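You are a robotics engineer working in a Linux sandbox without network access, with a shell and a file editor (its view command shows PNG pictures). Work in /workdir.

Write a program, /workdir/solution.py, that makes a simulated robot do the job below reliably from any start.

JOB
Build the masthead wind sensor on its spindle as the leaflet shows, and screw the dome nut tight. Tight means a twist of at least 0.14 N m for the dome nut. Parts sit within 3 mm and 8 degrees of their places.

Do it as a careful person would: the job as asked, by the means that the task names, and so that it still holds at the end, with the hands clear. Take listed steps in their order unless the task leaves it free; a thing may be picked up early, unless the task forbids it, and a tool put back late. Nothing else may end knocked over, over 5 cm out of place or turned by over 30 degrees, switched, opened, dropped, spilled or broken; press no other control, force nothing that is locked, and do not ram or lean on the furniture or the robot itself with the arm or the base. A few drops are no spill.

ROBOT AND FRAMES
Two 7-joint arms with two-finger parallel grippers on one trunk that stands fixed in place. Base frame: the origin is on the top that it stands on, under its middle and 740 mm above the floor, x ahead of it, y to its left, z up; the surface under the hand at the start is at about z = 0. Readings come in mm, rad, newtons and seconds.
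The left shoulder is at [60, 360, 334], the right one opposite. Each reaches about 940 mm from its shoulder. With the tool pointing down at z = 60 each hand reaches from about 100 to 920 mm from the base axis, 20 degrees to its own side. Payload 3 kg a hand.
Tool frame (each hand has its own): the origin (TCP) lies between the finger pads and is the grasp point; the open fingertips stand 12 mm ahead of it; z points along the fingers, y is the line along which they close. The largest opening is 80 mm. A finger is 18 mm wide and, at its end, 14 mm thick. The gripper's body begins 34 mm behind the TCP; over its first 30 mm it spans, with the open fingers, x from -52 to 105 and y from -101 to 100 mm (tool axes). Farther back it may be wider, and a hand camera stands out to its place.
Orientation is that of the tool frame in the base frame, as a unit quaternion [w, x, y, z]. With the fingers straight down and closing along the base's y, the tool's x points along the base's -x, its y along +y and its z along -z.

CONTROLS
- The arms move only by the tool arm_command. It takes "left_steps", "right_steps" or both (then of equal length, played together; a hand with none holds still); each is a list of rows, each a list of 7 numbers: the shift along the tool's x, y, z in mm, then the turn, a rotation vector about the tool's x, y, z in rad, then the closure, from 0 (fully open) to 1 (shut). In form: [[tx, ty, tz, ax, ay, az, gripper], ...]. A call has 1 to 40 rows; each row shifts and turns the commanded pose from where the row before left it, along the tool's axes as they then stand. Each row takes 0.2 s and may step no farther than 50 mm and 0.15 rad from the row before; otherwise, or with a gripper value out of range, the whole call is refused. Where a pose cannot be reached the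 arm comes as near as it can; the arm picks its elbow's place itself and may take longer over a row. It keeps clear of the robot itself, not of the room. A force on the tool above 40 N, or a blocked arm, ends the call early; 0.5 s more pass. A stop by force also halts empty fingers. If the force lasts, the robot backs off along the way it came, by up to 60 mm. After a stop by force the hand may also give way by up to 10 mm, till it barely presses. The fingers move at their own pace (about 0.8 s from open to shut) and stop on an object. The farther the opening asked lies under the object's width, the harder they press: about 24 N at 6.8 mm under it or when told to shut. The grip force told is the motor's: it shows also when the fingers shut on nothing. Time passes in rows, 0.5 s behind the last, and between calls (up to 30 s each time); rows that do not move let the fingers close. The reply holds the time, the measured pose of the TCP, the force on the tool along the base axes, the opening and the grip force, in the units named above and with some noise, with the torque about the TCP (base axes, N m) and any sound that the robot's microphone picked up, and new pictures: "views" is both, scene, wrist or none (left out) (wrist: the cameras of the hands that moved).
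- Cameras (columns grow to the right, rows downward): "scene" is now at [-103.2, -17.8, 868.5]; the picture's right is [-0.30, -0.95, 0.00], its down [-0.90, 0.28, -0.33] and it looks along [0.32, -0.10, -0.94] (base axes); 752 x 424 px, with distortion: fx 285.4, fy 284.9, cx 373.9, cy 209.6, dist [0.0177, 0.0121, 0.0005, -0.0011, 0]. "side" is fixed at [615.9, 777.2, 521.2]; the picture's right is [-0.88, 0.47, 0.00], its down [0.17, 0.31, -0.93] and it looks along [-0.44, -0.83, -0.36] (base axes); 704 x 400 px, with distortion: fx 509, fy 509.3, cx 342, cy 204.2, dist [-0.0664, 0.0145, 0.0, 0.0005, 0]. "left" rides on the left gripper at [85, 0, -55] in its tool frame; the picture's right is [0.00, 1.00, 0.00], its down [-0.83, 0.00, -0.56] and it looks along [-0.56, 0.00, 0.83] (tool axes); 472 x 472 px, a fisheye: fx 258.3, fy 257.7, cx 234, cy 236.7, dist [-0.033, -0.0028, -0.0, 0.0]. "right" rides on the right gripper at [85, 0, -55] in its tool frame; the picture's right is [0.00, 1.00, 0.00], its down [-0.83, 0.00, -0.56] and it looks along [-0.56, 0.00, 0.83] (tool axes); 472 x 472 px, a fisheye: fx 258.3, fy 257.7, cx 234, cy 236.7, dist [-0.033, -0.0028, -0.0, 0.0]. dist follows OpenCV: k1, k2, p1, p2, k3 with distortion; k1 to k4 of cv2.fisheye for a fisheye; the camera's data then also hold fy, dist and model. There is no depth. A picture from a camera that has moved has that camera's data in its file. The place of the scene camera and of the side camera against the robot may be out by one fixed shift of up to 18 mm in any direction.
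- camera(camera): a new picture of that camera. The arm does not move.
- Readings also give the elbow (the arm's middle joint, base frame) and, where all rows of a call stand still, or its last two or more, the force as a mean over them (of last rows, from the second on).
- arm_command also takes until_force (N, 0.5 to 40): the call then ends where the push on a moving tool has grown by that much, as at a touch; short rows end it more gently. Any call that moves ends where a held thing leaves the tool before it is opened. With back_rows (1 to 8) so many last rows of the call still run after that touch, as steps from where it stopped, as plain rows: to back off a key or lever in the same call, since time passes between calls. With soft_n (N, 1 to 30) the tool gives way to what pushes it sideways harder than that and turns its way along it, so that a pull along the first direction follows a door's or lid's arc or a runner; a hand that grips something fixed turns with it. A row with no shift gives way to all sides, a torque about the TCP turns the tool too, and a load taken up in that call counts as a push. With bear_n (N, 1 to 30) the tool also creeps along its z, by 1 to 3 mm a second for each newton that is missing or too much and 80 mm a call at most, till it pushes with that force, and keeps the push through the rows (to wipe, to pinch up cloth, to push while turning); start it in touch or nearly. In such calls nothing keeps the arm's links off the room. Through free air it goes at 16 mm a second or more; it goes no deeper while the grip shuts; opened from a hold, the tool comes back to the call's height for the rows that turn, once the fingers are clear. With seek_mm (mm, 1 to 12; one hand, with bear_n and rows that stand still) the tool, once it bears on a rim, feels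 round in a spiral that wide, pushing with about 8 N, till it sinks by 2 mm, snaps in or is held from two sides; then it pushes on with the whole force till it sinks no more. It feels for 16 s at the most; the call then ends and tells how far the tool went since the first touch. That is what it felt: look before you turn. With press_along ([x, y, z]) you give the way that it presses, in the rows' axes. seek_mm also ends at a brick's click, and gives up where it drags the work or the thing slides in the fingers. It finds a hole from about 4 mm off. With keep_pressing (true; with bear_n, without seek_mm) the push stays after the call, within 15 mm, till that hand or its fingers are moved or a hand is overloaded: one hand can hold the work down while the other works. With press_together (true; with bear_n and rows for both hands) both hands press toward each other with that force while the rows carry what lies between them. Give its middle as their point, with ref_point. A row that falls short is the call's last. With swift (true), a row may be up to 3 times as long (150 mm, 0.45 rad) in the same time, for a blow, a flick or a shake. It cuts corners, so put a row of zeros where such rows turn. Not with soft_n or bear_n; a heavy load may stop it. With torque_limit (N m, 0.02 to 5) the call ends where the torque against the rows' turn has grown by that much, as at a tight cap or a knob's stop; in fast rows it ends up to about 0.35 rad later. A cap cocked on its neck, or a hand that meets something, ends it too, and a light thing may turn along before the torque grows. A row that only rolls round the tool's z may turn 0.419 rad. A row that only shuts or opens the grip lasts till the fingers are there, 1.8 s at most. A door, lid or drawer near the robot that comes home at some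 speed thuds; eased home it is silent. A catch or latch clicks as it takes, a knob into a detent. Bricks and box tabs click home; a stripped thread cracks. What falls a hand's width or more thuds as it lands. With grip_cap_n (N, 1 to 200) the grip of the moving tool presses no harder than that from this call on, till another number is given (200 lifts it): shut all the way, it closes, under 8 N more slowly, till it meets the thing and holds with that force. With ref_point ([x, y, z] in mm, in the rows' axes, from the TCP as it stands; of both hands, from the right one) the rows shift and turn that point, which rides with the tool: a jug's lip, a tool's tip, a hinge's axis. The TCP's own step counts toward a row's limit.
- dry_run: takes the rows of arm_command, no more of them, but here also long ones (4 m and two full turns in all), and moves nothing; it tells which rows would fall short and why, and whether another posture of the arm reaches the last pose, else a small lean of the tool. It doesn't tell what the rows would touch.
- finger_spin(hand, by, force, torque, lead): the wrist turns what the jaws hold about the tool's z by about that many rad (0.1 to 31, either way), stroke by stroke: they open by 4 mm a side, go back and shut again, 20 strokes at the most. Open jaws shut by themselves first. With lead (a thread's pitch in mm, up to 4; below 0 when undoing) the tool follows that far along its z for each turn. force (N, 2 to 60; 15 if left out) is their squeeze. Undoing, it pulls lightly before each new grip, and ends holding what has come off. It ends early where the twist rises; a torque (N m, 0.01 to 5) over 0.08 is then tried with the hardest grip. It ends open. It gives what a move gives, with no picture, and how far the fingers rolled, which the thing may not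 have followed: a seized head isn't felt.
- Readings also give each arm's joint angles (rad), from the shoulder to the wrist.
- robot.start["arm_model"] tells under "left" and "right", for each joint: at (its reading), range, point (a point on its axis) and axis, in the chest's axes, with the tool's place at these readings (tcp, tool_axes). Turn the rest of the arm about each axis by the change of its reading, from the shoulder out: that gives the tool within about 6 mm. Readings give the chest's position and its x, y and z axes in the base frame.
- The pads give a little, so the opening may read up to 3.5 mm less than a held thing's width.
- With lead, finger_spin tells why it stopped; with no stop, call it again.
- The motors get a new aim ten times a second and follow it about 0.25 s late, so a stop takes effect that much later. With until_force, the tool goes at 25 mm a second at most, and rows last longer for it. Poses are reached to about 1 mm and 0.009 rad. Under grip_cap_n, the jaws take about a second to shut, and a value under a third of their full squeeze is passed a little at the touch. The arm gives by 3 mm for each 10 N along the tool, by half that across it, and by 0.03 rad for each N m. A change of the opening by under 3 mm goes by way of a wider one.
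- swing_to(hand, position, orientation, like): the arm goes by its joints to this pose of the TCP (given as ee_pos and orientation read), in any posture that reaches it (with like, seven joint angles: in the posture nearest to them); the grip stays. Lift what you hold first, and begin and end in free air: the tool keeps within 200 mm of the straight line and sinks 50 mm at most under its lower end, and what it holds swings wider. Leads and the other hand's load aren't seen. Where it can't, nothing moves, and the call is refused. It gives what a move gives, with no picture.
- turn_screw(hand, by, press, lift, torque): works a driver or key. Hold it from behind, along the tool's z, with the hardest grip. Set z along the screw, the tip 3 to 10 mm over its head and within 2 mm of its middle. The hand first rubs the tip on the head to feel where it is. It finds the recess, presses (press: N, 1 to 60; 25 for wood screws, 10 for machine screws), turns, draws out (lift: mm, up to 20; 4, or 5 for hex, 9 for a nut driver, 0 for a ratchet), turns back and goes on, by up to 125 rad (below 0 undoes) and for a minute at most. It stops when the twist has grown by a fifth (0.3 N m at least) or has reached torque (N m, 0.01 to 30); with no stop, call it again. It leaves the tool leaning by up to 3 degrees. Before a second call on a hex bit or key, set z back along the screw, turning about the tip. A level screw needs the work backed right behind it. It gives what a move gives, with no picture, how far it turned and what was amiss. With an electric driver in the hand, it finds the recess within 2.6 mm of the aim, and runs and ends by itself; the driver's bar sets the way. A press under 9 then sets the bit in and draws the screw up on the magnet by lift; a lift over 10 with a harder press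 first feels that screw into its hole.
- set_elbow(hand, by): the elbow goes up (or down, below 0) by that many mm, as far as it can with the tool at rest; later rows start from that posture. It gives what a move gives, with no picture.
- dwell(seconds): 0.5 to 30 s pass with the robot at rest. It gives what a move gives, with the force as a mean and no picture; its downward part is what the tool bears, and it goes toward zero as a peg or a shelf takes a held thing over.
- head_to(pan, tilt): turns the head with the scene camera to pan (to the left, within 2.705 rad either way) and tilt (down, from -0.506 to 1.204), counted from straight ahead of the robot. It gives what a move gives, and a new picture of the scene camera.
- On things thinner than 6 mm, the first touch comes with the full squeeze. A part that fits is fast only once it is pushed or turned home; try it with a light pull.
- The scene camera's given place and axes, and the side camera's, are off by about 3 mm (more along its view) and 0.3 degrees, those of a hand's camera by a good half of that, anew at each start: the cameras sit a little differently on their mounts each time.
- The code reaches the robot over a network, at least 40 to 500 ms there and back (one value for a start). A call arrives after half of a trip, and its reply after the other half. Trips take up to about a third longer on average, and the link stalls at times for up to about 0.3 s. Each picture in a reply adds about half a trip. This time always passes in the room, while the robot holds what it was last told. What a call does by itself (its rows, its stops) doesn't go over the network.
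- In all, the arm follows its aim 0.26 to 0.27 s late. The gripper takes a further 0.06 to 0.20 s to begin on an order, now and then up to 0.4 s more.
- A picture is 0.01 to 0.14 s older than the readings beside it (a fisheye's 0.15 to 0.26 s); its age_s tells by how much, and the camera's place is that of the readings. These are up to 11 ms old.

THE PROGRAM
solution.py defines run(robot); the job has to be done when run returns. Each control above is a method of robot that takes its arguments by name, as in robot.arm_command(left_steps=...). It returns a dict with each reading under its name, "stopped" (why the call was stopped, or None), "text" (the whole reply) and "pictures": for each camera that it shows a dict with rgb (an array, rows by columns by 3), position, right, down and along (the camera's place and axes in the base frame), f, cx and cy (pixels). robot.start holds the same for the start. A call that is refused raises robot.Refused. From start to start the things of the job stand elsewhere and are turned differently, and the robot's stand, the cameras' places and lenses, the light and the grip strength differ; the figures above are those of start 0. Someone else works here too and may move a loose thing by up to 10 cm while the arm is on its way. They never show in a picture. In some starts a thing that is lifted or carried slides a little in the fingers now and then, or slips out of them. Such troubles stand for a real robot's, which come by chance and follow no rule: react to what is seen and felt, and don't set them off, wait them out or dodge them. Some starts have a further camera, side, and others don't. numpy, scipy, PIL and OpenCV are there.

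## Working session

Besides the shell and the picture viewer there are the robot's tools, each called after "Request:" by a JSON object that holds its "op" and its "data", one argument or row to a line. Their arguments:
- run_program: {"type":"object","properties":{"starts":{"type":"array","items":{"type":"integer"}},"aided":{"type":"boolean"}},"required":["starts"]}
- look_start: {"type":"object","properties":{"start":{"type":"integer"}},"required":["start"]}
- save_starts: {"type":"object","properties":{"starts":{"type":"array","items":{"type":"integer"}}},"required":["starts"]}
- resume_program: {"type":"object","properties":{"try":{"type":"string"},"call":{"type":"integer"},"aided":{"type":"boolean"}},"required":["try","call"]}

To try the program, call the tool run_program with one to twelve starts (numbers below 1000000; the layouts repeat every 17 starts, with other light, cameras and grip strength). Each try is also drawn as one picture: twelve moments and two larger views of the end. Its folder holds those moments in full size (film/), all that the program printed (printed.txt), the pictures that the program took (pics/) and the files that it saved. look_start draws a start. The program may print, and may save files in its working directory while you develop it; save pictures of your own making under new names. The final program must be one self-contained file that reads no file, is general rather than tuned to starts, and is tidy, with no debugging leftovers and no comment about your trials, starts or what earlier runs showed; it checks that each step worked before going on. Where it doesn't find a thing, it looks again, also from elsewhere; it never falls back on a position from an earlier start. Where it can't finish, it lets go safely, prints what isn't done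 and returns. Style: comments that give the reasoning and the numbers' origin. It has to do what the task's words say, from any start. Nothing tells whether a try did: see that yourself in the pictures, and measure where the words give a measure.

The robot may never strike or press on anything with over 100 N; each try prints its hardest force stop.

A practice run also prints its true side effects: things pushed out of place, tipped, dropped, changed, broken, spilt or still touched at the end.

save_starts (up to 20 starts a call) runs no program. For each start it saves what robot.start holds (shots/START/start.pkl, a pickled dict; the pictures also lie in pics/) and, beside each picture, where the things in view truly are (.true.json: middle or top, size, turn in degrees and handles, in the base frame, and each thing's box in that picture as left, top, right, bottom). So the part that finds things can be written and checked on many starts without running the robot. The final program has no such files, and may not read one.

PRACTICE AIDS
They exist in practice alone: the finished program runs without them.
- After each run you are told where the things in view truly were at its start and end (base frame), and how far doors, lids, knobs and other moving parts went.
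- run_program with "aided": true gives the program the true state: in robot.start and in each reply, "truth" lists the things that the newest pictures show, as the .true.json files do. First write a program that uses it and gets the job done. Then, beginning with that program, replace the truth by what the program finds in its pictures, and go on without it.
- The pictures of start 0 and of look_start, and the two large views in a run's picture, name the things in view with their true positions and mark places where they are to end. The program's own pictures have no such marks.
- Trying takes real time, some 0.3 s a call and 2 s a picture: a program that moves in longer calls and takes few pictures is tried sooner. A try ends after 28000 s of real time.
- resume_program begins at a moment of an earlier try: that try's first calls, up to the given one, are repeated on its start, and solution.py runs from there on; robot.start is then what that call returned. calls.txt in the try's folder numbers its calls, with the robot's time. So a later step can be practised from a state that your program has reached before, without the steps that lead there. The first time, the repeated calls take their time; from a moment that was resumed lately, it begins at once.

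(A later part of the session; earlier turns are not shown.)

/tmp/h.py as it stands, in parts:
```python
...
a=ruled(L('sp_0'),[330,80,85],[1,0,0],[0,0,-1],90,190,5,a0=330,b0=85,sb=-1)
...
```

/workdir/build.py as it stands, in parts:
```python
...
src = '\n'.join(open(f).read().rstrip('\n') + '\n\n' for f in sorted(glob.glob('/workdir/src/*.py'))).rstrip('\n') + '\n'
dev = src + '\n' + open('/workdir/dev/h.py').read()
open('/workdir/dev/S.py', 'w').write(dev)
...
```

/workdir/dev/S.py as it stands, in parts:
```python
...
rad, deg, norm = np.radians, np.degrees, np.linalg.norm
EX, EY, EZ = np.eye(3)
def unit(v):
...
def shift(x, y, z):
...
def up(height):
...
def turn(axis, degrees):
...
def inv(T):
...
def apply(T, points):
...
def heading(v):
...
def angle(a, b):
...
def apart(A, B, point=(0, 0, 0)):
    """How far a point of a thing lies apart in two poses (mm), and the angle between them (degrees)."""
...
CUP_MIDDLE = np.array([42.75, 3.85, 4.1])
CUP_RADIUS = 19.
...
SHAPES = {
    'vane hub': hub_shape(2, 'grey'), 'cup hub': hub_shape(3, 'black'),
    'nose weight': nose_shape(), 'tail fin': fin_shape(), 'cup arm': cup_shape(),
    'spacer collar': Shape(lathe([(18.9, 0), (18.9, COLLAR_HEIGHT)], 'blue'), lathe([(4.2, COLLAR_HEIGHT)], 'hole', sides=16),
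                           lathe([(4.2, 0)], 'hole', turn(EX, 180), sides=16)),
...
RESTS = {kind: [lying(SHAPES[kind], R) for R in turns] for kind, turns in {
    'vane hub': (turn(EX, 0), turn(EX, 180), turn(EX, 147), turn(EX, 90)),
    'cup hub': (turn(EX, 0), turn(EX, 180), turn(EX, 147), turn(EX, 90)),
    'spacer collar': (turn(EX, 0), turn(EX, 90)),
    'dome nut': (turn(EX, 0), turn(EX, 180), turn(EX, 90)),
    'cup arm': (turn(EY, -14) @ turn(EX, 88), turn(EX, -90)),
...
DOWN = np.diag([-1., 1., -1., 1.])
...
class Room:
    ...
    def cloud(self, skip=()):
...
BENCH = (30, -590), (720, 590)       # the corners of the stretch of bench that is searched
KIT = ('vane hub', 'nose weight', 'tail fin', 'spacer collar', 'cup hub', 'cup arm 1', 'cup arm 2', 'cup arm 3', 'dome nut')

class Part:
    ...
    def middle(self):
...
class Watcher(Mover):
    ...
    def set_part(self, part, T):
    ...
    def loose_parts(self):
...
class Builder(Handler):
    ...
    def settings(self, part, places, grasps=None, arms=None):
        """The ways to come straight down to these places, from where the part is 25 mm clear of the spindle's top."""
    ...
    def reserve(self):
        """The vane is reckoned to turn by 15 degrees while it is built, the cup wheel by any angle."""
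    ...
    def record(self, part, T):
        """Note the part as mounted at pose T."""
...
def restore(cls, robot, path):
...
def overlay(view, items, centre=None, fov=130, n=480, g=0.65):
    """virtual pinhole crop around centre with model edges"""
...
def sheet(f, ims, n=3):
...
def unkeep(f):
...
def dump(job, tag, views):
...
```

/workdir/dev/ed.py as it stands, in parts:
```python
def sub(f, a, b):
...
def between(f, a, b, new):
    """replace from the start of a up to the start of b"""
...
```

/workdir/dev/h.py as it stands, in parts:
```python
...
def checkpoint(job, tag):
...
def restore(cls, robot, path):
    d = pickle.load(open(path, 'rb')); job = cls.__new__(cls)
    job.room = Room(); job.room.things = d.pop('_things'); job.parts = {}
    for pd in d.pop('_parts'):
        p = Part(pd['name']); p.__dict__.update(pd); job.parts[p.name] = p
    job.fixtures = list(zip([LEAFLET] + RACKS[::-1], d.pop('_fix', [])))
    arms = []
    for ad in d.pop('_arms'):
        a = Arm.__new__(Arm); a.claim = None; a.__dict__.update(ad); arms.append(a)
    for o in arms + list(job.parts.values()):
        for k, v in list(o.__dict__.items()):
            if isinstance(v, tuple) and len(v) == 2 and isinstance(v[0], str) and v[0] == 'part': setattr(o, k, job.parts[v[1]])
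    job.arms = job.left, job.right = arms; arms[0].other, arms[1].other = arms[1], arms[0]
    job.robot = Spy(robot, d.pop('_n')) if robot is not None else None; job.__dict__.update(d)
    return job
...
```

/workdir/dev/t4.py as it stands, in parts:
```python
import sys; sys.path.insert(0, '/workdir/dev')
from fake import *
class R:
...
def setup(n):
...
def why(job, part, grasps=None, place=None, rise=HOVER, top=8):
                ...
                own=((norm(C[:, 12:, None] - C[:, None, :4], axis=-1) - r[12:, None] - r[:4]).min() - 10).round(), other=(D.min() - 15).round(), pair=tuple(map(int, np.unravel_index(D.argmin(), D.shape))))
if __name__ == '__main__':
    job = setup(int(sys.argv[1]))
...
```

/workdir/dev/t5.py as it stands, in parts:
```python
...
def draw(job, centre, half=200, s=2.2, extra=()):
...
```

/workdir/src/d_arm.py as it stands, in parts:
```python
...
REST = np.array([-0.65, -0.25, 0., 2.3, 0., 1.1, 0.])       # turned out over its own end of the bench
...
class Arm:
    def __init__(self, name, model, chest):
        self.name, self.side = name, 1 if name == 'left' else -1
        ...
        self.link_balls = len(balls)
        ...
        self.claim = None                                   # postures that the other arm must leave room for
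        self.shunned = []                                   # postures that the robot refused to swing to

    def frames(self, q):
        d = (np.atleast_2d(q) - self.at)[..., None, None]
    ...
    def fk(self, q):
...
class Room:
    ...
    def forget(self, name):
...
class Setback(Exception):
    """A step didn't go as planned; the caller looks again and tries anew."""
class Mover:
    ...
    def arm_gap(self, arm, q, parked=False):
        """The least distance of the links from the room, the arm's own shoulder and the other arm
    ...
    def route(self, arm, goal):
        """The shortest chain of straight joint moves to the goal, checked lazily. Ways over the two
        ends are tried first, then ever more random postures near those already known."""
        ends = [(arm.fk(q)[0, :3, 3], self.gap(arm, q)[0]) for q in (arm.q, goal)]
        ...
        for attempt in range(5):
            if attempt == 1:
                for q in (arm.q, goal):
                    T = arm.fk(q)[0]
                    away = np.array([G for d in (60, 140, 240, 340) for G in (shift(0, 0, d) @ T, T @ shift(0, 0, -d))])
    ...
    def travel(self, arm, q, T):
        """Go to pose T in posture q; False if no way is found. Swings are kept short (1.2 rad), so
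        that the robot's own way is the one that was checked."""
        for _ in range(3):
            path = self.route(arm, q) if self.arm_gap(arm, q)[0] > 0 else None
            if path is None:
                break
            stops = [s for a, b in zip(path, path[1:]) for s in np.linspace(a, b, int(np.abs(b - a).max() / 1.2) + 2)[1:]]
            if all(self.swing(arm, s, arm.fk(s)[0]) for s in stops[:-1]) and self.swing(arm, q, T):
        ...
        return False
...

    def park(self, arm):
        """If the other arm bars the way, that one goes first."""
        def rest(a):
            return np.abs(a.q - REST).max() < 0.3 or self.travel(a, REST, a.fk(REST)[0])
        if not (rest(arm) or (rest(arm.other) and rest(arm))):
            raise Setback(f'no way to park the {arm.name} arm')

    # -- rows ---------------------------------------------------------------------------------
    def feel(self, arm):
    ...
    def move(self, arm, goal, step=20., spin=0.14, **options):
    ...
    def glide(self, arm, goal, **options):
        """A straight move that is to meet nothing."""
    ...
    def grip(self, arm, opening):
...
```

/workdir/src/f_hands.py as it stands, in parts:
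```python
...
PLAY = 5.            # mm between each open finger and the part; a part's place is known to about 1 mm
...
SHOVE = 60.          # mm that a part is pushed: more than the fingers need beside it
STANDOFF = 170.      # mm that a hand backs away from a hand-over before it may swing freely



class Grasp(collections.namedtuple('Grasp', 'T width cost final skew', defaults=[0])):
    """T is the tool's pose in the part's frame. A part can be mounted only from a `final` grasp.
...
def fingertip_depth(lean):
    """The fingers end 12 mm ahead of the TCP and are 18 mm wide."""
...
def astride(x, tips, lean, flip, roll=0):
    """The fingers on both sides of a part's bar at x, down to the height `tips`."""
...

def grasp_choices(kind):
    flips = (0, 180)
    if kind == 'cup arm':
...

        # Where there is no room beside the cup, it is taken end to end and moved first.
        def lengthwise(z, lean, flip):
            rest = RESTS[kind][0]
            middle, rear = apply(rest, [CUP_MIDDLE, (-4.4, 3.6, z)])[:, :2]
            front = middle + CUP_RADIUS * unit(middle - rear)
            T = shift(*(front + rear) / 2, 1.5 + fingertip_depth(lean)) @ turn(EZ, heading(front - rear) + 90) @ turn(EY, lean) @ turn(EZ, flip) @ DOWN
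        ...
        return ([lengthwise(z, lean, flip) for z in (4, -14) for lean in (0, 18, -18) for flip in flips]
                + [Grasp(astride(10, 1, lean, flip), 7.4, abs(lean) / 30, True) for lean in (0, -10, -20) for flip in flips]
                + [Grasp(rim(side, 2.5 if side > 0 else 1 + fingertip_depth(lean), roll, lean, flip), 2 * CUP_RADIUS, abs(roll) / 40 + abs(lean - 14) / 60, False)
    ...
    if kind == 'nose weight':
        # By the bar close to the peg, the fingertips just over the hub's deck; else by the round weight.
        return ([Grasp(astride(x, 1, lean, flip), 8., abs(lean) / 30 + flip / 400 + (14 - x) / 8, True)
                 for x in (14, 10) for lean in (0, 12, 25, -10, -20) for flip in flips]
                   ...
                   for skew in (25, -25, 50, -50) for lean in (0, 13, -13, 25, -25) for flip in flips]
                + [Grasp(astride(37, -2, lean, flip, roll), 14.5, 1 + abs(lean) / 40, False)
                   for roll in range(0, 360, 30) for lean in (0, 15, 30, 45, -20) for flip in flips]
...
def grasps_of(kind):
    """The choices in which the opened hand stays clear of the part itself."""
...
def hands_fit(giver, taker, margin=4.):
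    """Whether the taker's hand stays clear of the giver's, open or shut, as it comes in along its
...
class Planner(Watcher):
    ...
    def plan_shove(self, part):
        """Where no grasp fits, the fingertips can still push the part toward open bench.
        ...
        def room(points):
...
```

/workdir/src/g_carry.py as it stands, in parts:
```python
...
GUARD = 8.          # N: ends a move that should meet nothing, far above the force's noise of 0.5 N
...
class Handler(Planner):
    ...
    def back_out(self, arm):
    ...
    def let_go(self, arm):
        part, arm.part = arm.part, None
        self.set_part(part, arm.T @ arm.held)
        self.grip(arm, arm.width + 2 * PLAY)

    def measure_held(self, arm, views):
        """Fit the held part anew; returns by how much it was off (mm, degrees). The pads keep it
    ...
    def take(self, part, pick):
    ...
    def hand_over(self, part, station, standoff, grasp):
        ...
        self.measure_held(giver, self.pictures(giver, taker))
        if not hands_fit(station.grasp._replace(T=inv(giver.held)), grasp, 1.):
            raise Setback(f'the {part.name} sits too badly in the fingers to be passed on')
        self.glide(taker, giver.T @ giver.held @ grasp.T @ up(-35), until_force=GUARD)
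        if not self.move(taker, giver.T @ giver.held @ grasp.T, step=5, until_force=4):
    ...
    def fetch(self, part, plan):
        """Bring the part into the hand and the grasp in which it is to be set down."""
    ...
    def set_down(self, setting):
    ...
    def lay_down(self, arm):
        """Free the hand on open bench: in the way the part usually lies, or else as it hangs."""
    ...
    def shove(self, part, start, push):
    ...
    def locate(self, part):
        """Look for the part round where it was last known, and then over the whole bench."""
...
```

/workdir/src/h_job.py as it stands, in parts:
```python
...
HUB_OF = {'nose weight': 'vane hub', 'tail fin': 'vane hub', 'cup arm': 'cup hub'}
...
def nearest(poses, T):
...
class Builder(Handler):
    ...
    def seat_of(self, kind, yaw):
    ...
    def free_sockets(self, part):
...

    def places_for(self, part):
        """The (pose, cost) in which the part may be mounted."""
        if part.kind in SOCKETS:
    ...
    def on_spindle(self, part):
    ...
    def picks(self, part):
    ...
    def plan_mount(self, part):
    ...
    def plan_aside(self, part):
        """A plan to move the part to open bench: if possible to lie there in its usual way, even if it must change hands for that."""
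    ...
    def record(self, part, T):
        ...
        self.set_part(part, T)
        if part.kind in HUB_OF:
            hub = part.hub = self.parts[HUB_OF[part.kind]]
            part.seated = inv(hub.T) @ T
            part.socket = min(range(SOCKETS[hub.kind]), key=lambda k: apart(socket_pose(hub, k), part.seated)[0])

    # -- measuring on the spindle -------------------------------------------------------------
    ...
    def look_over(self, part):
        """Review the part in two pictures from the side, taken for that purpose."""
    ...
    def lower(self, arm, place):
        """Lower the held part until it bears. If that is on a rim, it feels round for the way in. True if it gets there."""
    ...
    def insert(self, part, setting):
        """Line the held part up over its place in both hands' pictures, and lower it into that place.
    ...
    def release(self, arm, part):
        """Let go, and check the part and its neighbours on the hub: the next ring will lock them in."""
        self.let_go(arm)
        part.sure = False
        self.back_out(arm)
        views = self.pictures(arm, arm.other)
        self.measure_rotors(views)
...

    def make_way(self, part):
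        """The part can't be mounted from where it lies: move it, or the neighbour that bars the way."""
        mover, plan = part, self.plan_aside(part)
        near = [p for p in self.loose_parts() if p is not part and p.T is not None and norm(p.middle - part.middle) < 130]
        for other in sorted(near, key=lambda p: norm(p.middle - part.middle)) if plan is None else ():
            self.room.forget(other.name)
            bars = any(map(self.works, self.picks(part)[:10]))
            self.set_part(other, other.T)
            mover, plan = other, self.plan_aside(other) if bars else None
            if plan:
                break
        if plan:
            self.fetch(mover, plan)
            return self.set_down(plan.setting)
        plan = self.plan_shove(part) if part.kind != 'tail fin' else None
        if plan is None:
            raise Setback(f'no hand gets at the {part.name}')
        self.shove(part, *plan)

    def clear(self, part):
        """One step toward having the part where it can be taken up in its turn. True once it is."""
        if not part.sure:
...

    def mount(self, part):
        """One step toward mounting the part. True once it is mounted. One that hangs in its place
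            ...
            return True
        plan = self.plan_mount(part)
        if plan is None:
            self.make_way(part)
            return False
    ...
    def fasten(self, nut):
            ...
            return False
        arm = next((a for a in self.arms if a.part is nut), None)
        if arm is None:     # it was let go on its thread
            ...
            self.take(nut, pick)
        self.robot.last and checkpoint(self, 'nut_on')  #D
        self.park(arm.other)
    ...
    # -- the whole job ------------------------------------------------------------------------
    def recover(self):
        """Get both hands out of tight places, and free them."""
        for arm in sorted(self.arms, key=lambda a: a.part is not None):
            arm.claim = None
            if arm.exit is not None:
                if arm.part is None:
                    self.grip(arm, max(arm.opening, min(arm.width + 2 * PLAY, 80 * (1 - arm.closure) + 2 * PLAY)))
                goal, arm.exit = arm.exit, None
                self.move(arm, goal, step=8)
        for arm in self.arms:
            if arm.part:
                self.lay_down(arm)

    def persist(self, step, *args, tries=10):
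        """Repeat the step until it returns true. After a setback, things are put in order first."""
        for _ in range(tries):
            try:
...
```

```bash
cd /workdir; cat > /tmp/e.py <<'E'
import sys; sys.path.insert(0, '/workdir/dev')
from ed import *
sub('d_arm.py', """        self.shunned = []                                   # postures that the robot refused to swing to
""", """        self.shunned = []                                   # postures that the robot refused to swing to
        self.trail = []                                     # the last postures that it has come by
""")
sub('d_arm.py', """Ways over the two
        ends are tried first, then ever more random postures near those already known.\"\"\"""", """Ways over the two
        ends and back along the arm's trail are tried first, then ever more random postures near those.\"\"\"""")
sub('d_arm.py', """            if attempt == 1:
                for q in (arm.q, goal):""", """            if attempt == 1:
                nodes += arm.trail
                for q in (arm.q, goal):""")
sub('d_arm.py', """        that the robot's own way is the one that was checked.\"\"\"
        for _ in range(3):
            path = self.route(arm, q) if self.arm_gap(arm, q)[0] > 0 else None
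            if path is None:
                break
""", """        that the robot's own way is the one that was checked. A hand in a tight place never swings.\"\"\"
        for _ in range(3):
            path = self.route(arm, q) if arm.exit is None and self.arm_gap(arm, q)[0] > 0 else None
            if path is None:
                break
            arm.trail = [*arm.trail, *path[:-1]][-6:]
""")
between('d_arm.py', "    def park(self, arm):", "    # -- rows", '''    def park(self, arm):
        """If the other arm bars the way, that one goes first."""
        for mover in (arm, arm.other, arm):
            if (np.abs(mover.q - REST).max() < 0.3 or self.travel(mover, REST, mover.fk(REST)[0])) and mover is arm:
                return
        raise Setback(f'no way to park the {arm.name} arm')

''')
# grasps
sub('f_hands.py', """STANDOFF = 170.      # mm that a hand backs away from a hand-over before it may swing freely



""", """STANDOFF = 170.      # mm that a hand backs away from a hand-over before it may swing freely


""")
sub('f_hands.py', """def grasp_choices(kind):
""", '''def end_to_end(rest, front, rear, lean, flip):
    """The fingers on two points of a part that rests so, their tips 1.5 mm over the bench."""
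    front, rear = apply(rest, [front, rear])[:, :2]
    T = shift(*(front + rear) / 2, 1.5 + fingertip_depth(lean)) @ turn(EZ, heading(front - rear) + 90) @ turn(EY, lean) @ turn(EZ, flip) @ DOWN
    return Grasp(inv(rest) @ T, norm(front - rear), 2 + abs(lean) / 40, False)


def grasp_choices(kind):
''')
between('f_hands.py', "        # Where there is no room beside the cup", "                + [Grasp(astride(10, 1, lean, flip), 7.4", '''        # Where there is no room beside the cup, it is taken end to end and moved first.
        rest, rears = RESTS[kind][0], np.array([(-4.4, 3.6, 4), (-4.4, 3.6, -14)])
        fronts = CUP_MIDDLE + CUP_RADIUS * unit(((CUP_MIDDLE - rears) @ rest[:2, :3].T) @ rest[:2, :3])
        return ([end_to_end(rest, *ends, lean, flip) for ends in zip(fronts, rears) for lean in (0, 18, -18) for flip in flips]
''')
sub('f_hands.py', """        # By the bar close to the peg, the fingertips just over the hub's deck; else by the round weight.
""", """        # By the bar close to the peg, the fingertips just over the hub's deck. Lying on its side, it
        # is taken end to end or by the round weight, which leaves the bar to the other hand.
""")
sub('f_hands.py', """                + [Grasp(astride(37, -2, lean, flip, roll), 14.5,""", """                + [end_to_end(rest, (52.3, 0, 3.5), (-4.4, 0, 3.5), lean, flip)
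                   for rest in RESTS[kind][1:] for lean in (0, 15, -15, 30, -30, 45, -45) for flip in flips]
                + [Grasp(astride(37, -2, lean, flip, roll), 14.5,""")
# hand-over
sub('g_carry.py', """        if not hands_fit(station.grasp._replace(T=inv(giver.held)), grasp, 1.):
            raise Setback(f'the {part.name} sits too badly in the fingers to be passed on')
""", """        # If it has slid, the hands may no longer fit together as planned, but at another slant.
        options = sorted((g for g in grasps_of(part.kind) if g.final and g.width == grasp.width and apart(g.T, grasp.T)[1] < 25),
                         key=lambda g: sum(apart(g.T, grasp.T)))
        grasp = next((g for g in options if hands_fit(station.grasp._replace(T=inv(giver.held)), g, 1.)), None)
        if grasp is None:
            raise Setback(f'the {part.name} sits too badly in the fingers to be passed on')
""")
# job
between('h_job.py', "    def make_way(self, part):", "    def clear(self, part):", '''    def make_way(self, part):
        """The part can't be mounted from where it lies: move it, or the neighbour that bars the way."""
        mover, plan = part, self.plan_aside(part)
        near = [p for p in self.loose_parts() if p is not part and p.T is not None and norm(p.middle - part.middle) < 130]
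        for other in sorted(near, key=lambda p: norm(p.middle - part.middle)) if plan is None else ():
            self.room.forget(other.name)
            bars = self.plan_aside(part) is not None
            self.set_part(other, other.T)
            mover, plan = other, self.plan_aside(other) if bars else None
            if plan:
                break
        if plan:
            self.fetch(mover, plan)
            return self.set_down(plan.setting)
        plan = self.plan_shove(part) if part.kind != 'tail fin' else None
        if plan is None:
            part.sure = False
            raise Setback(f'no hand gets at the {part.name}')
        self.shove(part, *plan)

''')
between('h_job.py', "    def mount(self, part):", "        plan = self.plan_mount(part)\n        if plan is None:\n            self.make_way", '''    def take_in_place(self, part):
        pick = next(filter(self.works, self.picks(part)[:10]), None)
        if pick is None:
            part.sure = False
            raise Setback(f'no hand gets at the {part.name}')
        self.take(part, pick)
        return pick.arm

    def press_home(self, part, place):
        """A peg that is let go too early jams aslant in its socket: set it upright and lower it again."""
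        arm = self.take_in_place(part)
        self.move(arm, up(part.T[2, 3] if part.T is not None else (arm.T @ arm.held)[2, 3] - place[2, 3]) @ place @ inv(arm.held), spin=0.05, until_force=GUARD)
        if not self.lower(arm, place):
            raise Setback(f'the {part.name} does not go into its place')
        self.let_go(arm)
        self.back_out(arm)

    def mount(self, part):
        """One step toward mounting the part. True once it is mounted."""
        if not part.sure and (part.T is None or self.on_spindle(part)):
            self.look_over(part)
            if part.mounted:
                return True
        if not part.sure:
            self.locate(part)
        if self.on_spindle(part):
            if part.kind == 'dome nut':
                return True
            self.press_home(part, nearest(self.seats_for(part), part.T))
            return False
''')
sub('h_job.py', "up(part.T[2, 3] if part.T is not None else (arm.T @ arm.held)[2, 3] - place[2, 3]) @ place", "up((arm.T @ arm.held)[2, 3] - place[2, 3]) @ place")
sub('h_job.py', """        if part.kind in HUB_OF:
            places = self.free_sockets(part)
        else:       # a round part is in place at any heading
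            places = [self.seat_of(part.kind, 0 if part.T is None else heading(part.T[:3, 0]))]
""", """        places = self.seats_for(part)
""")
sub('h_job.py', """    def places_for(self, part):
""", '''    def seats_for(self, part):
        """The poses in which the part counts as mounted. A round part does at any heading."""
        return self.free_sockets(part) if part.kind in HUB_OF else [self.seat_of(part.kind, 0 if part.T is None else heading(part.T[:3, 0]))]

    def places_for(self, part):
''')
between('h_job.py', "        arm = next((a for a in self.arms if a.part is nut), None)", "        self.robot.last and checkpoint(self, 'nut_on')", """        arm = next((a for a in self.arms if a.part is nut), None) or self.take_in_place(nut)
""")
between('h_job.py', "    def recover(self):", "    def persist(", '''    def recover(self):
        """Get both hands out of tight places, and free them. What is stuck fast is left where it is."""
        for arm in sorted(self.arms, key=lambda a: a.part is not None):
            arm.claim = None
            if arm.exit is not None:
                if arm.part and not self.move(arm, arm.exit, step=8, until_force=2 * GUARD):
                    self.let_go(arm)
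                if arm.part is None:
                    self.grip(arm, max(arm.opening, min(arm.width, 80 * (1 - arm.closure)) + 2 * PLAY))
                    self.glide(arm, arm.exit, step=8, until_force=2 * GUARD)
                arm.exit = None
        for arm in self.arms:
            if arm.part:
                self.lay_down(arm)

''')
sub('g_carry.py', """        self.set_part(part, arm.T @ arm.held)
        self.grip(arm, arm.width + 2 * PLAY)
""", """        self.set_part(part, arm.T @ arm.held)
        part.sure = False
        self.grip(arm, arm.width + 2 * PLAY)
""")
sub('g_carry.py', """        self.let_go(arm)
        part.sure = False
        self.back_out(arm)
""", """        self.let_go(arm)
        self.back_out(arm)
""")
sub('h_job.py', """        self.let_go(arm)
        part.sure = False
        self.back_out(arm)
""", """        self.let_go(arm)
        self.back_out(arm)
""")
sub('/workdir/dev/h.py', "a.claim = None; a.__dict__", "a.claim = None; a.trail = []; a.__dict__")
E
python3 /tmp/e.py && python3 build.py && cat > dev/t7.py <<'E'
import sys; sys.path.insert(0, '/workdir/dev')
from t4 import *
for k in ('cup arm', 'nose weight'):
    print(k, [round(g.width, 1) for g in grasps_of(k) if g.width > 50])
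fin = [g for g in grasps_of('nose weight') if g.final]
for g in grasps_of('nose weight'):
    if g.width > 50: print(g.T[:3, 2], g.T[:3, 0], [(round(t.T[0, 3]), round(deg(np.arcsin(t.T[0, 2])))) for t in fin if hands_fit(g, t)])
E
python3 dev/t7.py
```

```text
cup arm [np.float64(64.7), np.float64(64.7), np.float64(64.7), np.float64(64.7), np.float64(64.7), np.float64(64.7), np.float64(68.0), np.float64(68.0), np.float64(68.0), np.float64(68.0), np.float64(68.0), np.float64(68.0)]
nose weight [np.float64(56.4), np.float64(56.4), np.float64(56.4), np.float64(56.4), np.float64(56.4), np.float64(56.4), np.float64(56.4), np.float64(56.4), np.float64(56.4), np.float64(56.4), np.float64(56.4), np.float64(56.4), np.float64(56.4), np.float64(56.4), np.float64(56.4), np.float64(56.4), np.float64(56.4), np.float64(56.4), np.float64(56.4), np.float64(56.4), np.float64(56.4), np.float64(56.4), np.float64(56.4), np.float64(56.4), np.float64(56.4), np.float64(56.4), np.float64(56.4), np.float64(56.4)]
[-0.1  -0.99 -0.  ] [-0. -0.  1.] []
[-0.1  -0.99 -0.  ] [ 0.  0. -1.] []
[-0.1  -0.96  0.26] [0.03 0.26 0.97] []
[-0.1  -0.96  0.26] [-0.03 -0.26 -0.97] [(12, 10), (12, 10)]
[-0.1  -0.96 -0.26] [-0.03 -0.26  0.97] []
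[-0.1  -0.96 -0.26] [ 0.03  0.26 -0.97] []
[-0.09 -0.86  0.5 ] [0.05 0.5  0.87] []
[-0.09 -0.86  0.5 ] [-0.05 -0.5  -0.87] [(14, 0), (14, 0), (16, -12), (16, -12), (20, -25), (20, -25), (12, 10), (12, 10), (16, -25), (16, -25)]
[-0.09 -0.86 -0.5 ] [-0.05 -0.5   0.87] []
[-0.09 -0.86 -0.5 ] [ 0.05  0.5  -0.87] []
[-0.07 -0.7   0.71] [0.07 0.7  0.71] [(14, 0), (14, 0), (16, -12), (16, -12), (20, -25), (20, -25), (12, 10), (12, 10), (16, -25), (16, -25)]
[-0.07 -0.7   0.71] [-0.07 -0.7  -0.71] [(14, 0), (14, 0), (16, -12), (16, -12), (20, -25), (20, -25), (12, 10), (12, 10), (16, -25), (16, -25)]
[-0.07 -0.7  -0.71] [-0.07 -0.7   0.71] []
[-0.07 -0.7  -0.71] [ 0.07  0.7  -0.71] []
[-0.1   0.99 -0.  ] [-0. -0. -1.] []
[-0.1   0.99 -0.  ] [0. 0. 1.] []
[-0.1   0.96 -0.26] [ 0.03 -0.26 -0.97] []
[-0.1   0.96 -0.26] [-0.03  0.26  0.97] []
[-0.1   0.96  0.26] [-0.03  0.26 -0.97] [(12, 10), (12, 10)]
[-0.1   0.96  0.26] [ 0.03 -0.26  0.97] []
[-0.09  0.86 -0.5 ] [ 0.05 -0.5  -0.87] []
[-0.09  0.86 -0.5 ] [-0.05  0.5   0.87] []
[-0.09  0.86  0.5 ] [-0.05  0.5  -0.87] [(14, 0), (14, 0), (16, -12), (16, -12), (20, -25), (20, -25), (12, 10), (12, 10), (16, -25), (16, -25)]
[-0.09  0.86  0.5 ] [ 0.05 -0.5   0.87] []
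[-0.07  0.7  -0.71] [ 0.07 -0.7  -0.71] []
[-0.07  0.7  -0.71] [-0.07  0.7   0.71] []
[-0.07  0.7   0.71] [-0.07  0.7  -0.71] [(14, 0), (14, 0), (16, -12), (16, -12), (20, -25), (20, -25), (12, 10), (12, 10), (16, -25), (16, -25)]
[-0.07  0.7   0.71] [ 0.07 -0.7   0.71] [(14, 0), (14, 0), (16, -12), (16, -12), (20, -25), (20, -25), (12, 10), (12, 10), (16, -25), (16, -25)]
```

```bash
cd /workdir; cat > dev/t8.py <<'E'
"""offline: every kind x rest at random places; simulate the mount loop"""
import sys; sys.path.insert(0, '/workdir/dev')
from t4 import *
import io, contextlib
def desc(s):
    G = s.T @ s.grasp.T; return f'{s.arm.name[0]}{s.cost:.1f}(l{angle(G[:3, 2], -EZ):.0f} w{s.grasp.width:.0f})'
class Dry(Builder):
    def fetch(s, part, plan): s.cur = part; s.story.append(('' if part is s.target else part.name + ':') + desc(plan.pick) + ('>' if plan.meeting else '-') + desc(plan.setting))
    def set_down(s, setting): s.set_part(s.cur, setting.T); s.story[-1] += ' aside'
    def shove(s, part, start, push): s.set_part(part, shift(*push[:3, 3] * 0.8) @ part.T); s.story.append('shove ' + desc(start))
    def insert(s, part, setting): s.record(part, setting.T)
    def release(s, arm, part): pass
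    def locate(s, part): part.sure = True; return True
    def recover(s): pass
def scene(n, name):
    job = setup(n); job.__class__ = Dry; job.robot.Refused = Setback
    job.headings['vane hub'] = 90; job.reserve()
    for k in KIT[:KIT.index(name)]: job.record(job.parts[k], job.places_for(job.parts[k])[0][0])
    return job
def trial(job, part, tries=6):
    job.story, job.target = [], part; out = io.StringIO(); t0 = time.process_time()
    with contextlib.redirect_stdout(out): ok = job.persist(job.mount, part, tries=tries)
    return ok, ' | '.join(job.story) + ' ' + ' '.join(sorted({l for l in out.getvalue().splitlines() if l.startswith('Setback')})) + f' [{time.process_time() - t0:.0f}s]'
def drop(job, part, k, rng, near):
    while True:
        xy = job.base[:2, 3] + rng.uniform(-near, near, 2) if near else rng.uniform((150, -400), (560, 400))
        T = shift(*xy, 0) @ turn(EZ, rng.uniform(0, 360)) @ RESTS[part.kind][k]
        P = apply(T, part.shape.cloud); pts, m, tree = job.room.cloud((part.name,))
        if tree.query(P)[0].min() > 4 and norm(xy - job.base[:2, 3]) > 50 and xy[0] > 130 and xy[0] < 560:
            L = apply(inv(job.fixtures[0][1]), P)
            if not ((L[:, 0] > 0) & (np.abs(L[:, 1]) < 210)).any(): return T
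if __name__ == '__main__':
    seed, count, near = map(int, sys.argv[1:4]); rng = np.random.default_rng(seed)
    names = sys.argv[4:] or ['vane hub', 'nose weight', 'tail fin', 'spacer collar', 'cup hub', 'cup arm 3', 'dome nut']
    for it in range(count):
        for name in names:
            kind = name.rstrip(' 123')
            for k in range(kind == 'tail fin', len(RESTS[kind])):
                n = int(rng.integers(17)); job = scene(n, name); part = job.parts[name]
                job.set_part(part, drop(job, part, k, rng, near)); at = part.middle[:2].round(); rel = (part.middle - job.base[:3, 3])[:2].round()
                T0 = part.T; ok, story = trial(job, part, 5)
                print('ok  ' if ok else 'FAIL', f'L{n:<2d} {name:13s} rest{k} at {at} rel {rel}', story, flush=True)
                if not ok: pickle.dump((n, name, T0), open(f'/workdir/dev/fail_{seed}_{it}_{kind[:4]}{k}.pkl', 'wb'))
E
cat > dev/t7.py <<'E'
import sys; sys.path.insert(0, '/workdir/dev')
from t8 import *
job = scene(4, 'nose weight'); print(job.base[:2,3]); print(trial(job, job.parts['nose weight'], 3))
job = restore(Dry, None, '/workdir/runs/029_start65/ck_end.pkl'); job.robot = R(None); job.robot.Refused = Setback; print(trial(job, job.parts['nose weight'], 3))
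job = restore(Dry, None, '/workdir/runs/029_start55/ck_end.pkl'); job.robot = R(None); job.robot.Refused = Setback; print(trial(job, job.parts['nose weight'], 3))
E
export OMP_NUM_THREADS=1 OPENBLAS_NUM_THREADS=1; (timeout 560 python3 dev/t8.py 1 1 0 > /tmp/t8_1.txt 2>&1 &) ; python3 dev/t7.py; sleep 100; cat /tmp/t8_1.txt
```

```text
[270.  30.]
(True, 'l5.5(l18 w7)-l2.6(l6 w7) aside | l3.6(l45 w56)>r1.5(l0 w8)  [16s]')
(False, 'shove r0.5(l0 w0) | shove r0.4(l0 w0) | shove r0.5(l25 w0)  [122s]')
(False, ' Setback: no hand gets at the nose weight. [47s]')
ok   L8  vane hub      rest0 at [318.  40.] rel [ -2. 110.] r0.5(l42 w43)-r0.9(l42 w43)  [10s]
ok   L8  vane hub      rest1 at [205. -78.] rel [-115.   -8.] r1.0(l42 w43)>l1.1(l42 w43)  [7s]
ok   L8  vane hub      rest2 at [552. 369.] rel [232. 439.] l0.8(l20 w43)>r0.9(l42 w43)  [8s]
ok   L4  vane hub      rest3 at [ 372. -178.] rel [ 102. -208.] r1.4(l32 w43)>l1.2(l50 w43)  [29s]
ok   L5  nose weight   rest0 at [ 362. -307.] rel [  42. -337.] l2.0(l17 w8)-l0.9(l0 w8)  [3s]
ok   L16 nose weight   rest1 at [468.  90.] rel [148. 110.] l1.6(l9 w14)>r2.3(l7 w8) aside | r0.6(l29 w8)-r1.0(l12 w8)  [19s]
ok   L7  nose weight   rest2 at [413. 282.] rel [ 93. 202.] l2.5(l9 w14)>r1.9(l7 w8) aside | r0.2(l17 w8)-r1.7(l0 w8)  [17s]
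ok   L0  tail fin      rest1 at [257. 272.] rel [ 37. 292.] l2.4(l15 w7)>r2.1(l12 w8)  [4s]
ok   L11 tail fin      rest2 at [ 459. -282.] rel [ 189. -262.] r1.2(l15 w7)>l2.8(l12 w8)  [5s]
ok   L8  spacer collar rest0 at [430. 230.] rel [110. 300.] l0.2(l42 w38)-l1.2(l42 w38)  [13s]
ok   L9  spacer collar rest1 at [ 228. -335.] rel [ -92. -315.] r3.5(l32 w38)>l1.0(l42 w38)  [9s]
ok   L13 cup hub       rest0 at [503. 301.] rel [183. 271.] l0.2(l0 w43)-l0.7(l0 w43)  [14s]
ok   L10 cup hub       rest1 at [153. 117.] rel [-167.   37.] l0.9(l42 w43)>r1.0(l0 w43)  [15s]
ok   L4  cup hub       rest2 at [412. 244.] rel [142. 214.] l0.8(l20 w43)>r0.8(l0 w43)  [12s]
ok   L15 cup hub       rest3 at [348. 316.] rel [ 28. 236.] l2.6(l32 w43)-l1.1(l58 w43)  [10s]
ok   L2  cup arm 3     rest0 at [ 392. -380.] rel [  72. -360.] r1.3(l6 w38)>l0.3(l0 w7)  [4s]
ok   L7  cup arm 3     rest1 at [489. 308.] rel [169. 228.] l1.2(l14 w38)>r0.5(l0 w7)  [4s]
ok   L15 dome nut      rest0 at [251. 215.] rel [-69. 135.] r1.2(l0 w36)-r0.5(l0 w36)  [4s]
FAIL L14 dome nut      rest1 at [176. 260.] rel [-94. 130.]  Setback: no hand gets at the dome nut. [25s]
ok   L14 dome nut      rest2 at [ 304. -147.] rel [  34. -277.] r1.3(l48 w36)>l1.3(l0 w36)  [7s]
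```

```bash
cd /workdir; cat > dev/t7.py <<'E'
import sys; sys.path.insert(0, '/workdir/dev')
from t8 import *
from t5 import draw
ims = []
for r in ('65', '55'):
    job = restore(Dry, None, f'/workdir/runs/029_start{r}/ck_end.pkl'); job.robot = R(None); job.robot.Refused = Setback
    part = job.parts['nose weight']; print(part.T.round(2), job.base[:2, 3], job.left.q, job.right.q)
    ims.append(draw(job, part.middle, 150, 2.2))
    gs = [g for g in grasps_of(part.kind) if g.width > 50]
    why(job, part, gs, top=6)
    picks = job.picks(part); print(len(picks), [desc(p) for p in picks[:50]])
    sets = job.settings(part, job.places_for(part)); print(len(sets), [desc(p) for p in sets[:50]])
sheet('/workdir/v/a.png', ims, 2)
E
export OMP_NUM_THREADS=1 OPENBLAS_NUM_THREADS=1; python3 dev/t7.py 2>&1 | cut -c1-900
```

```text
[[  -0.67    0.21   -0.71  384.6 ]
 [  -0.74   -0.16    0.65 -172.6 ]
 [   0.02    0.96    0.26    6.13]
 [   0.      0.      0.      1.  ]] [269.99 129.9 ] [-0.61 -0.25 -0.04  2.3  -0.01  1.1   0.01] [-0.66 -0.25  0.01  2.3   0.    1.1   0.  ]
nose weight 12 Counter({'stand': 12})
  gap -5.3 stand z=[ 0.05  0.06 -1.  ] x=[-0.72  0.69  0.01] final=False w=56 skew=0
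  gap -5.3 stand z=[ 0.05  0.06 -1.  ] x=[ 0.72 -0.69 -0.01] final=False w=56 skew=0
  gap -12.5 stand z=[ 0.24 -0.12 -0.96] x=[-0.68  0.69 -0.25] final=False w=56 skew=0
  gap -12.5 stand z=[ 0.24 -0.12 -0.96] x=[ 0.68 -0.69  0.25] final=False w=56 skew=0
  gap -20.1 stand z=[-0.47  0.53 -0.7 ] x=[-0.55  0.45  0.71] final=False w=56 skew=0
  gap -20.7 stand z=[ 0.41 -0.29 -0.87] x=[-0.6   0.63 -0.49] final=False w=56 skew=0
8 ['r1.6(l17 w7)', 'r1.6(l5 w7)', 'r1.9(l5 w7)', 'l2.0(l5 w7)', 'l2.1(l5 w7)', 'r2.1(l17 w7)', 'l2.4(l17 w7)', 'l2.5(l17 w7)']
14 ['r1.4(l11 w8)', 'l1.5(l24 w8)', 'l1.5(l11 w8)', 'r1.8(l24 w8)', 'r1.9(l3 w8)', 'l2.0(l24 w8)', 'r2.0(l11 w8)', 'l2.2(l11 w8)', 'r2.2(l24 w8)', 'r2.3(l24 w8)', 'l2.3(l3 w8)', 'l2.4(l24 w8)', 'r2.9(l24 w8)', 'l3.2(l24 w8)']
[[  0.79   0.17  -0.58 207.44]
 [  0.53   0.26   0.8   24.06]
 [  0.29  -0.95   0.12   5.46]
 [  0.     0.     0.     1.  ]] [269.96  30.08] [-0.69 -0.25  0.04  2.3   0.01  1.1  -0.01] [-0.65 -0.25  0.    2.3   0.    1.1  -0.  ]
nose weight 14 Counter({'stand': 9, 'vane hub': 3, 'spindle': 2})
  gap -10.2 stand z=[ 0.23 -0.01 -0.97] x=[ 0.54 -0.83  0.14] final=False w=56 skew=0
  gap -10.2 stand z=[ 0.23 -0.01 -0.97] x=[-0.54  0.83 -0.14] final=False w=56 skew=0
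  gap -13.8 stand z=[ 0.37 -0.22 -0.9 ] x=[ 0.46 -0.8   0.39] final=False w=56 skew=0
  gap -13.8 stand z=[ 0.37 -0.22 -0.9 ] x=[-0.46  0.8  -0.39] final=False w=56 skew=0
  gap -17.5 stand z=[ 0.47 -0.42 -0.77] x=[ 0.35 -0.71  0.61] final=False w=56 skew=0
  gap -17.5 stand z=[ 0.47 -0.42 -0.77] x=[-0.35  0.71 -0.61] final=False w=56 skew=0
8 ['r4.0(l34 w7)', 'l4.1(l34 w7)', 'r5.3(l21 w7)', 'r5.4(l21 w7)', 'l5.7(l21 w7)', 'r5.8(l21 w7)', 'l6.1(l21 w7)', 'l6.3(l21 w7)']
16 ['l0.6(l13 w8)', 'l0.9(l1 w8)', 'r1.0(l13 w8)', 'l1.1(l25 w8)', 'l1.1(l13 w8)', 'r1.5(l1 w8)', 'r1.6(l13 w8)', 'l1.6(l25 w8)', 'r1.7(l25 w8)', 'l2.1(l25 w8)', 'r2.2(l25 w8)', 'r2.3(l25 w8)', 'l2.8(l25 w8)', 'r2.9(l25 w8)', 'l4.2(l1 w8)', 'r4.8(l1 w8)']
```

View /workdir/v/a.png

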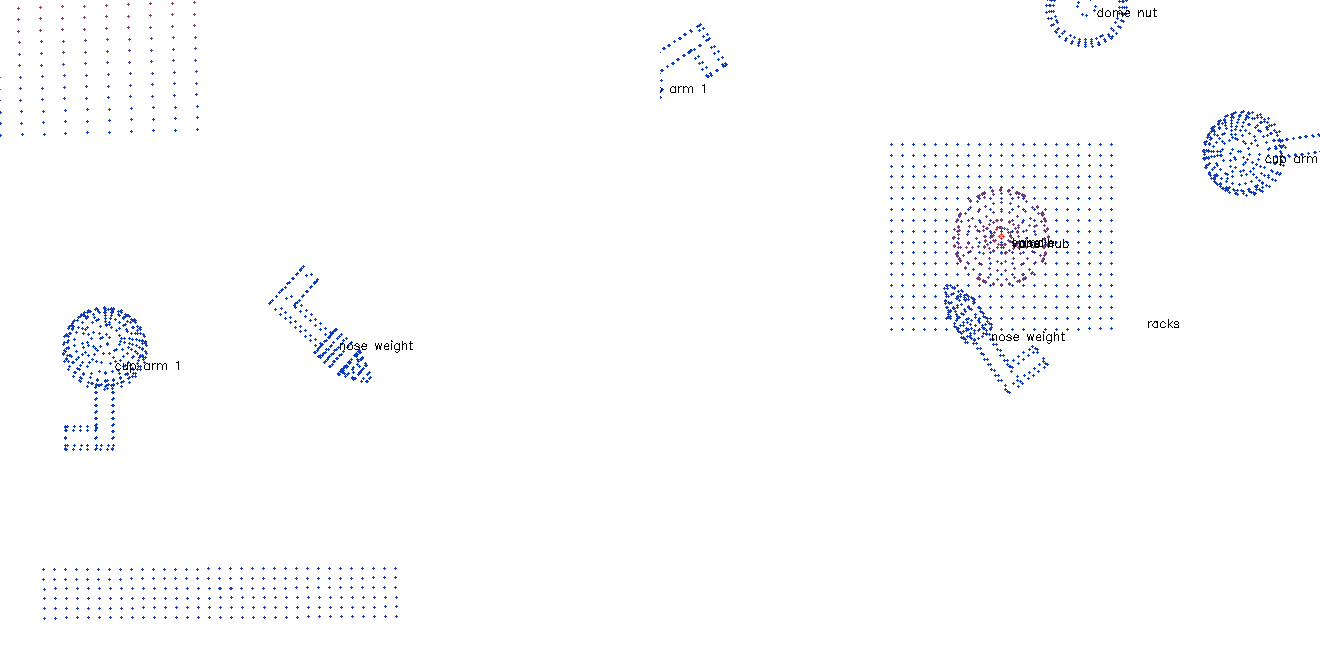

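```bash
cd /workdir; grep -o "('nose weight[^)]*)" runs/029_start65/log.txt runs/029_start55/log.txt; cat > dev/t7.py <<'E'
import sys; sys.path.insert(0, '/workdir/dev')
from t8 import *
import glob
ims = []
for f in ['029_start64/v0232_hover.pkl', '029_start64/v0273_hover.pkl']:
    d = unkeep('/workdir/runs/' + f); T = d['items'][0][1]; print(f, T[2].round(2)); ims.append(overlay(d['vs'][0], [tuple(d['items'][0])], None, 90, 400))
for f in sorted(glob.glob('/workdir/runs/029_start65/v*_inspect.pkl')) + sorted(glob.glob('/workdir/runs/029_start64/v*_inspect.pkl')) + sorted(glob.glob('/workdir/runs/029_start55/v*_inspect.pkl')):
    d = unkeep(f); print(f[-32:], None if d['parts']['nose weight'] is None else (d['parts']['nose weight'][2].round(2), d['parts']['nose weight'][:2, 3].round()))
print(RESTS['nose weight'][0][2], RESTS['nose weight'][1][2])
E
python3 dev/t7.py 2>&1 | cut -c1-200
```

```text
runs/029_start65/log.txt:('nose weight', [370.0, -191.0, 6.0], -132.0, 79)
runs/029_start55/log.txt:('nose weight', [228.0, 35.0, 12.0], 34.0, 88)
029_start64/v0232_hover.pkl [0.04 0.99 0.1  6.21]
029_start64/v0273_hover.pkl [-0.29  0.02  0.96 15.47]
ns/029_start65/v0093_inspect.pkl (array([-0.13, -0.  ,  0.99, 15.46]), array([328.,  96.]))
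ns/029_start65/v0102_inspect.pkl (array([-0.12,  0.03,  0.99, 15.33]), array([328.,  96.]))
ns/029_start65/v0128_inspect.pkl (array([-0.12,  0.03,  0.99, 15.33]), array([328.,  96.]))
ns/029_start65/v0179_inspect.pkl (array([-0.26,  0.  ,  0.97, 15.69]), array([ 366., -194.]))
ns/029_start65/v0197_inspect.pkl (array([-0.28, -0.  ,  0.96, 15.06]), array([ 364., -196.]))
ns/029_start64/v0098_inspect.pkl (array([-0.29, -0.09,  0.95, 17.48]), array([140., 255.]))
ns/029_start64/v0120_inspect.pkl (array([-0.29, -0.09,  0.95, 17.48]), array([140., 255.]))
ns/029_start64/v0172_inspect.pkl (array([-0.22, -0.  ,  0.98, 14.68]), array([ 546., -350.]))
ns/029_start64/v0186_inspect.pkl (array([0.03, 0.98, 0.21, 5.69]), array([ 617., -345.]))
ns/029_start64/v0198_inspect.pkl (array([0.04, 0.98, 0.19, 5.64]), array([ 629., -383.]))
ns/029_start64/v0210_inspect.pkl (array([0.03, 0.98, 0.22, 5.76]), array([ 687., -397.]))
ns/029_start64/v0226_inspect.pkl (array([0.03, 0.98, 0.22, 5.84]), array([ 697., -322.]))
ns/029_start64/v0266_inspect.pkl (array([-0.29, -0.  ,  0.96, 17.16]), array([537., 390.]))
ns/029_start55/v0084_inspect.pkl (array([ 0.11, -0.99,  0.01,  4.41]), array([207.,  23.]))
ns/029_start55/v0098_inspect.pkl (array([ 0.29, -0.95,  0.12,  5.46]), array([207.,  24.]))
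ns/029_start55/v0106_inspect.pkl (array([ 0.29, -0.95,  0.12,  5.46]), array([207.,  24.]))
ns/029_start55/v0129_inspect.pkl (array([ 0.29, -0.95,  0.12,  5.46]), array([207.,  24.]))
[-0.28  0.    0.96 15.06] [0.1  0.99 0.   4.45]
```

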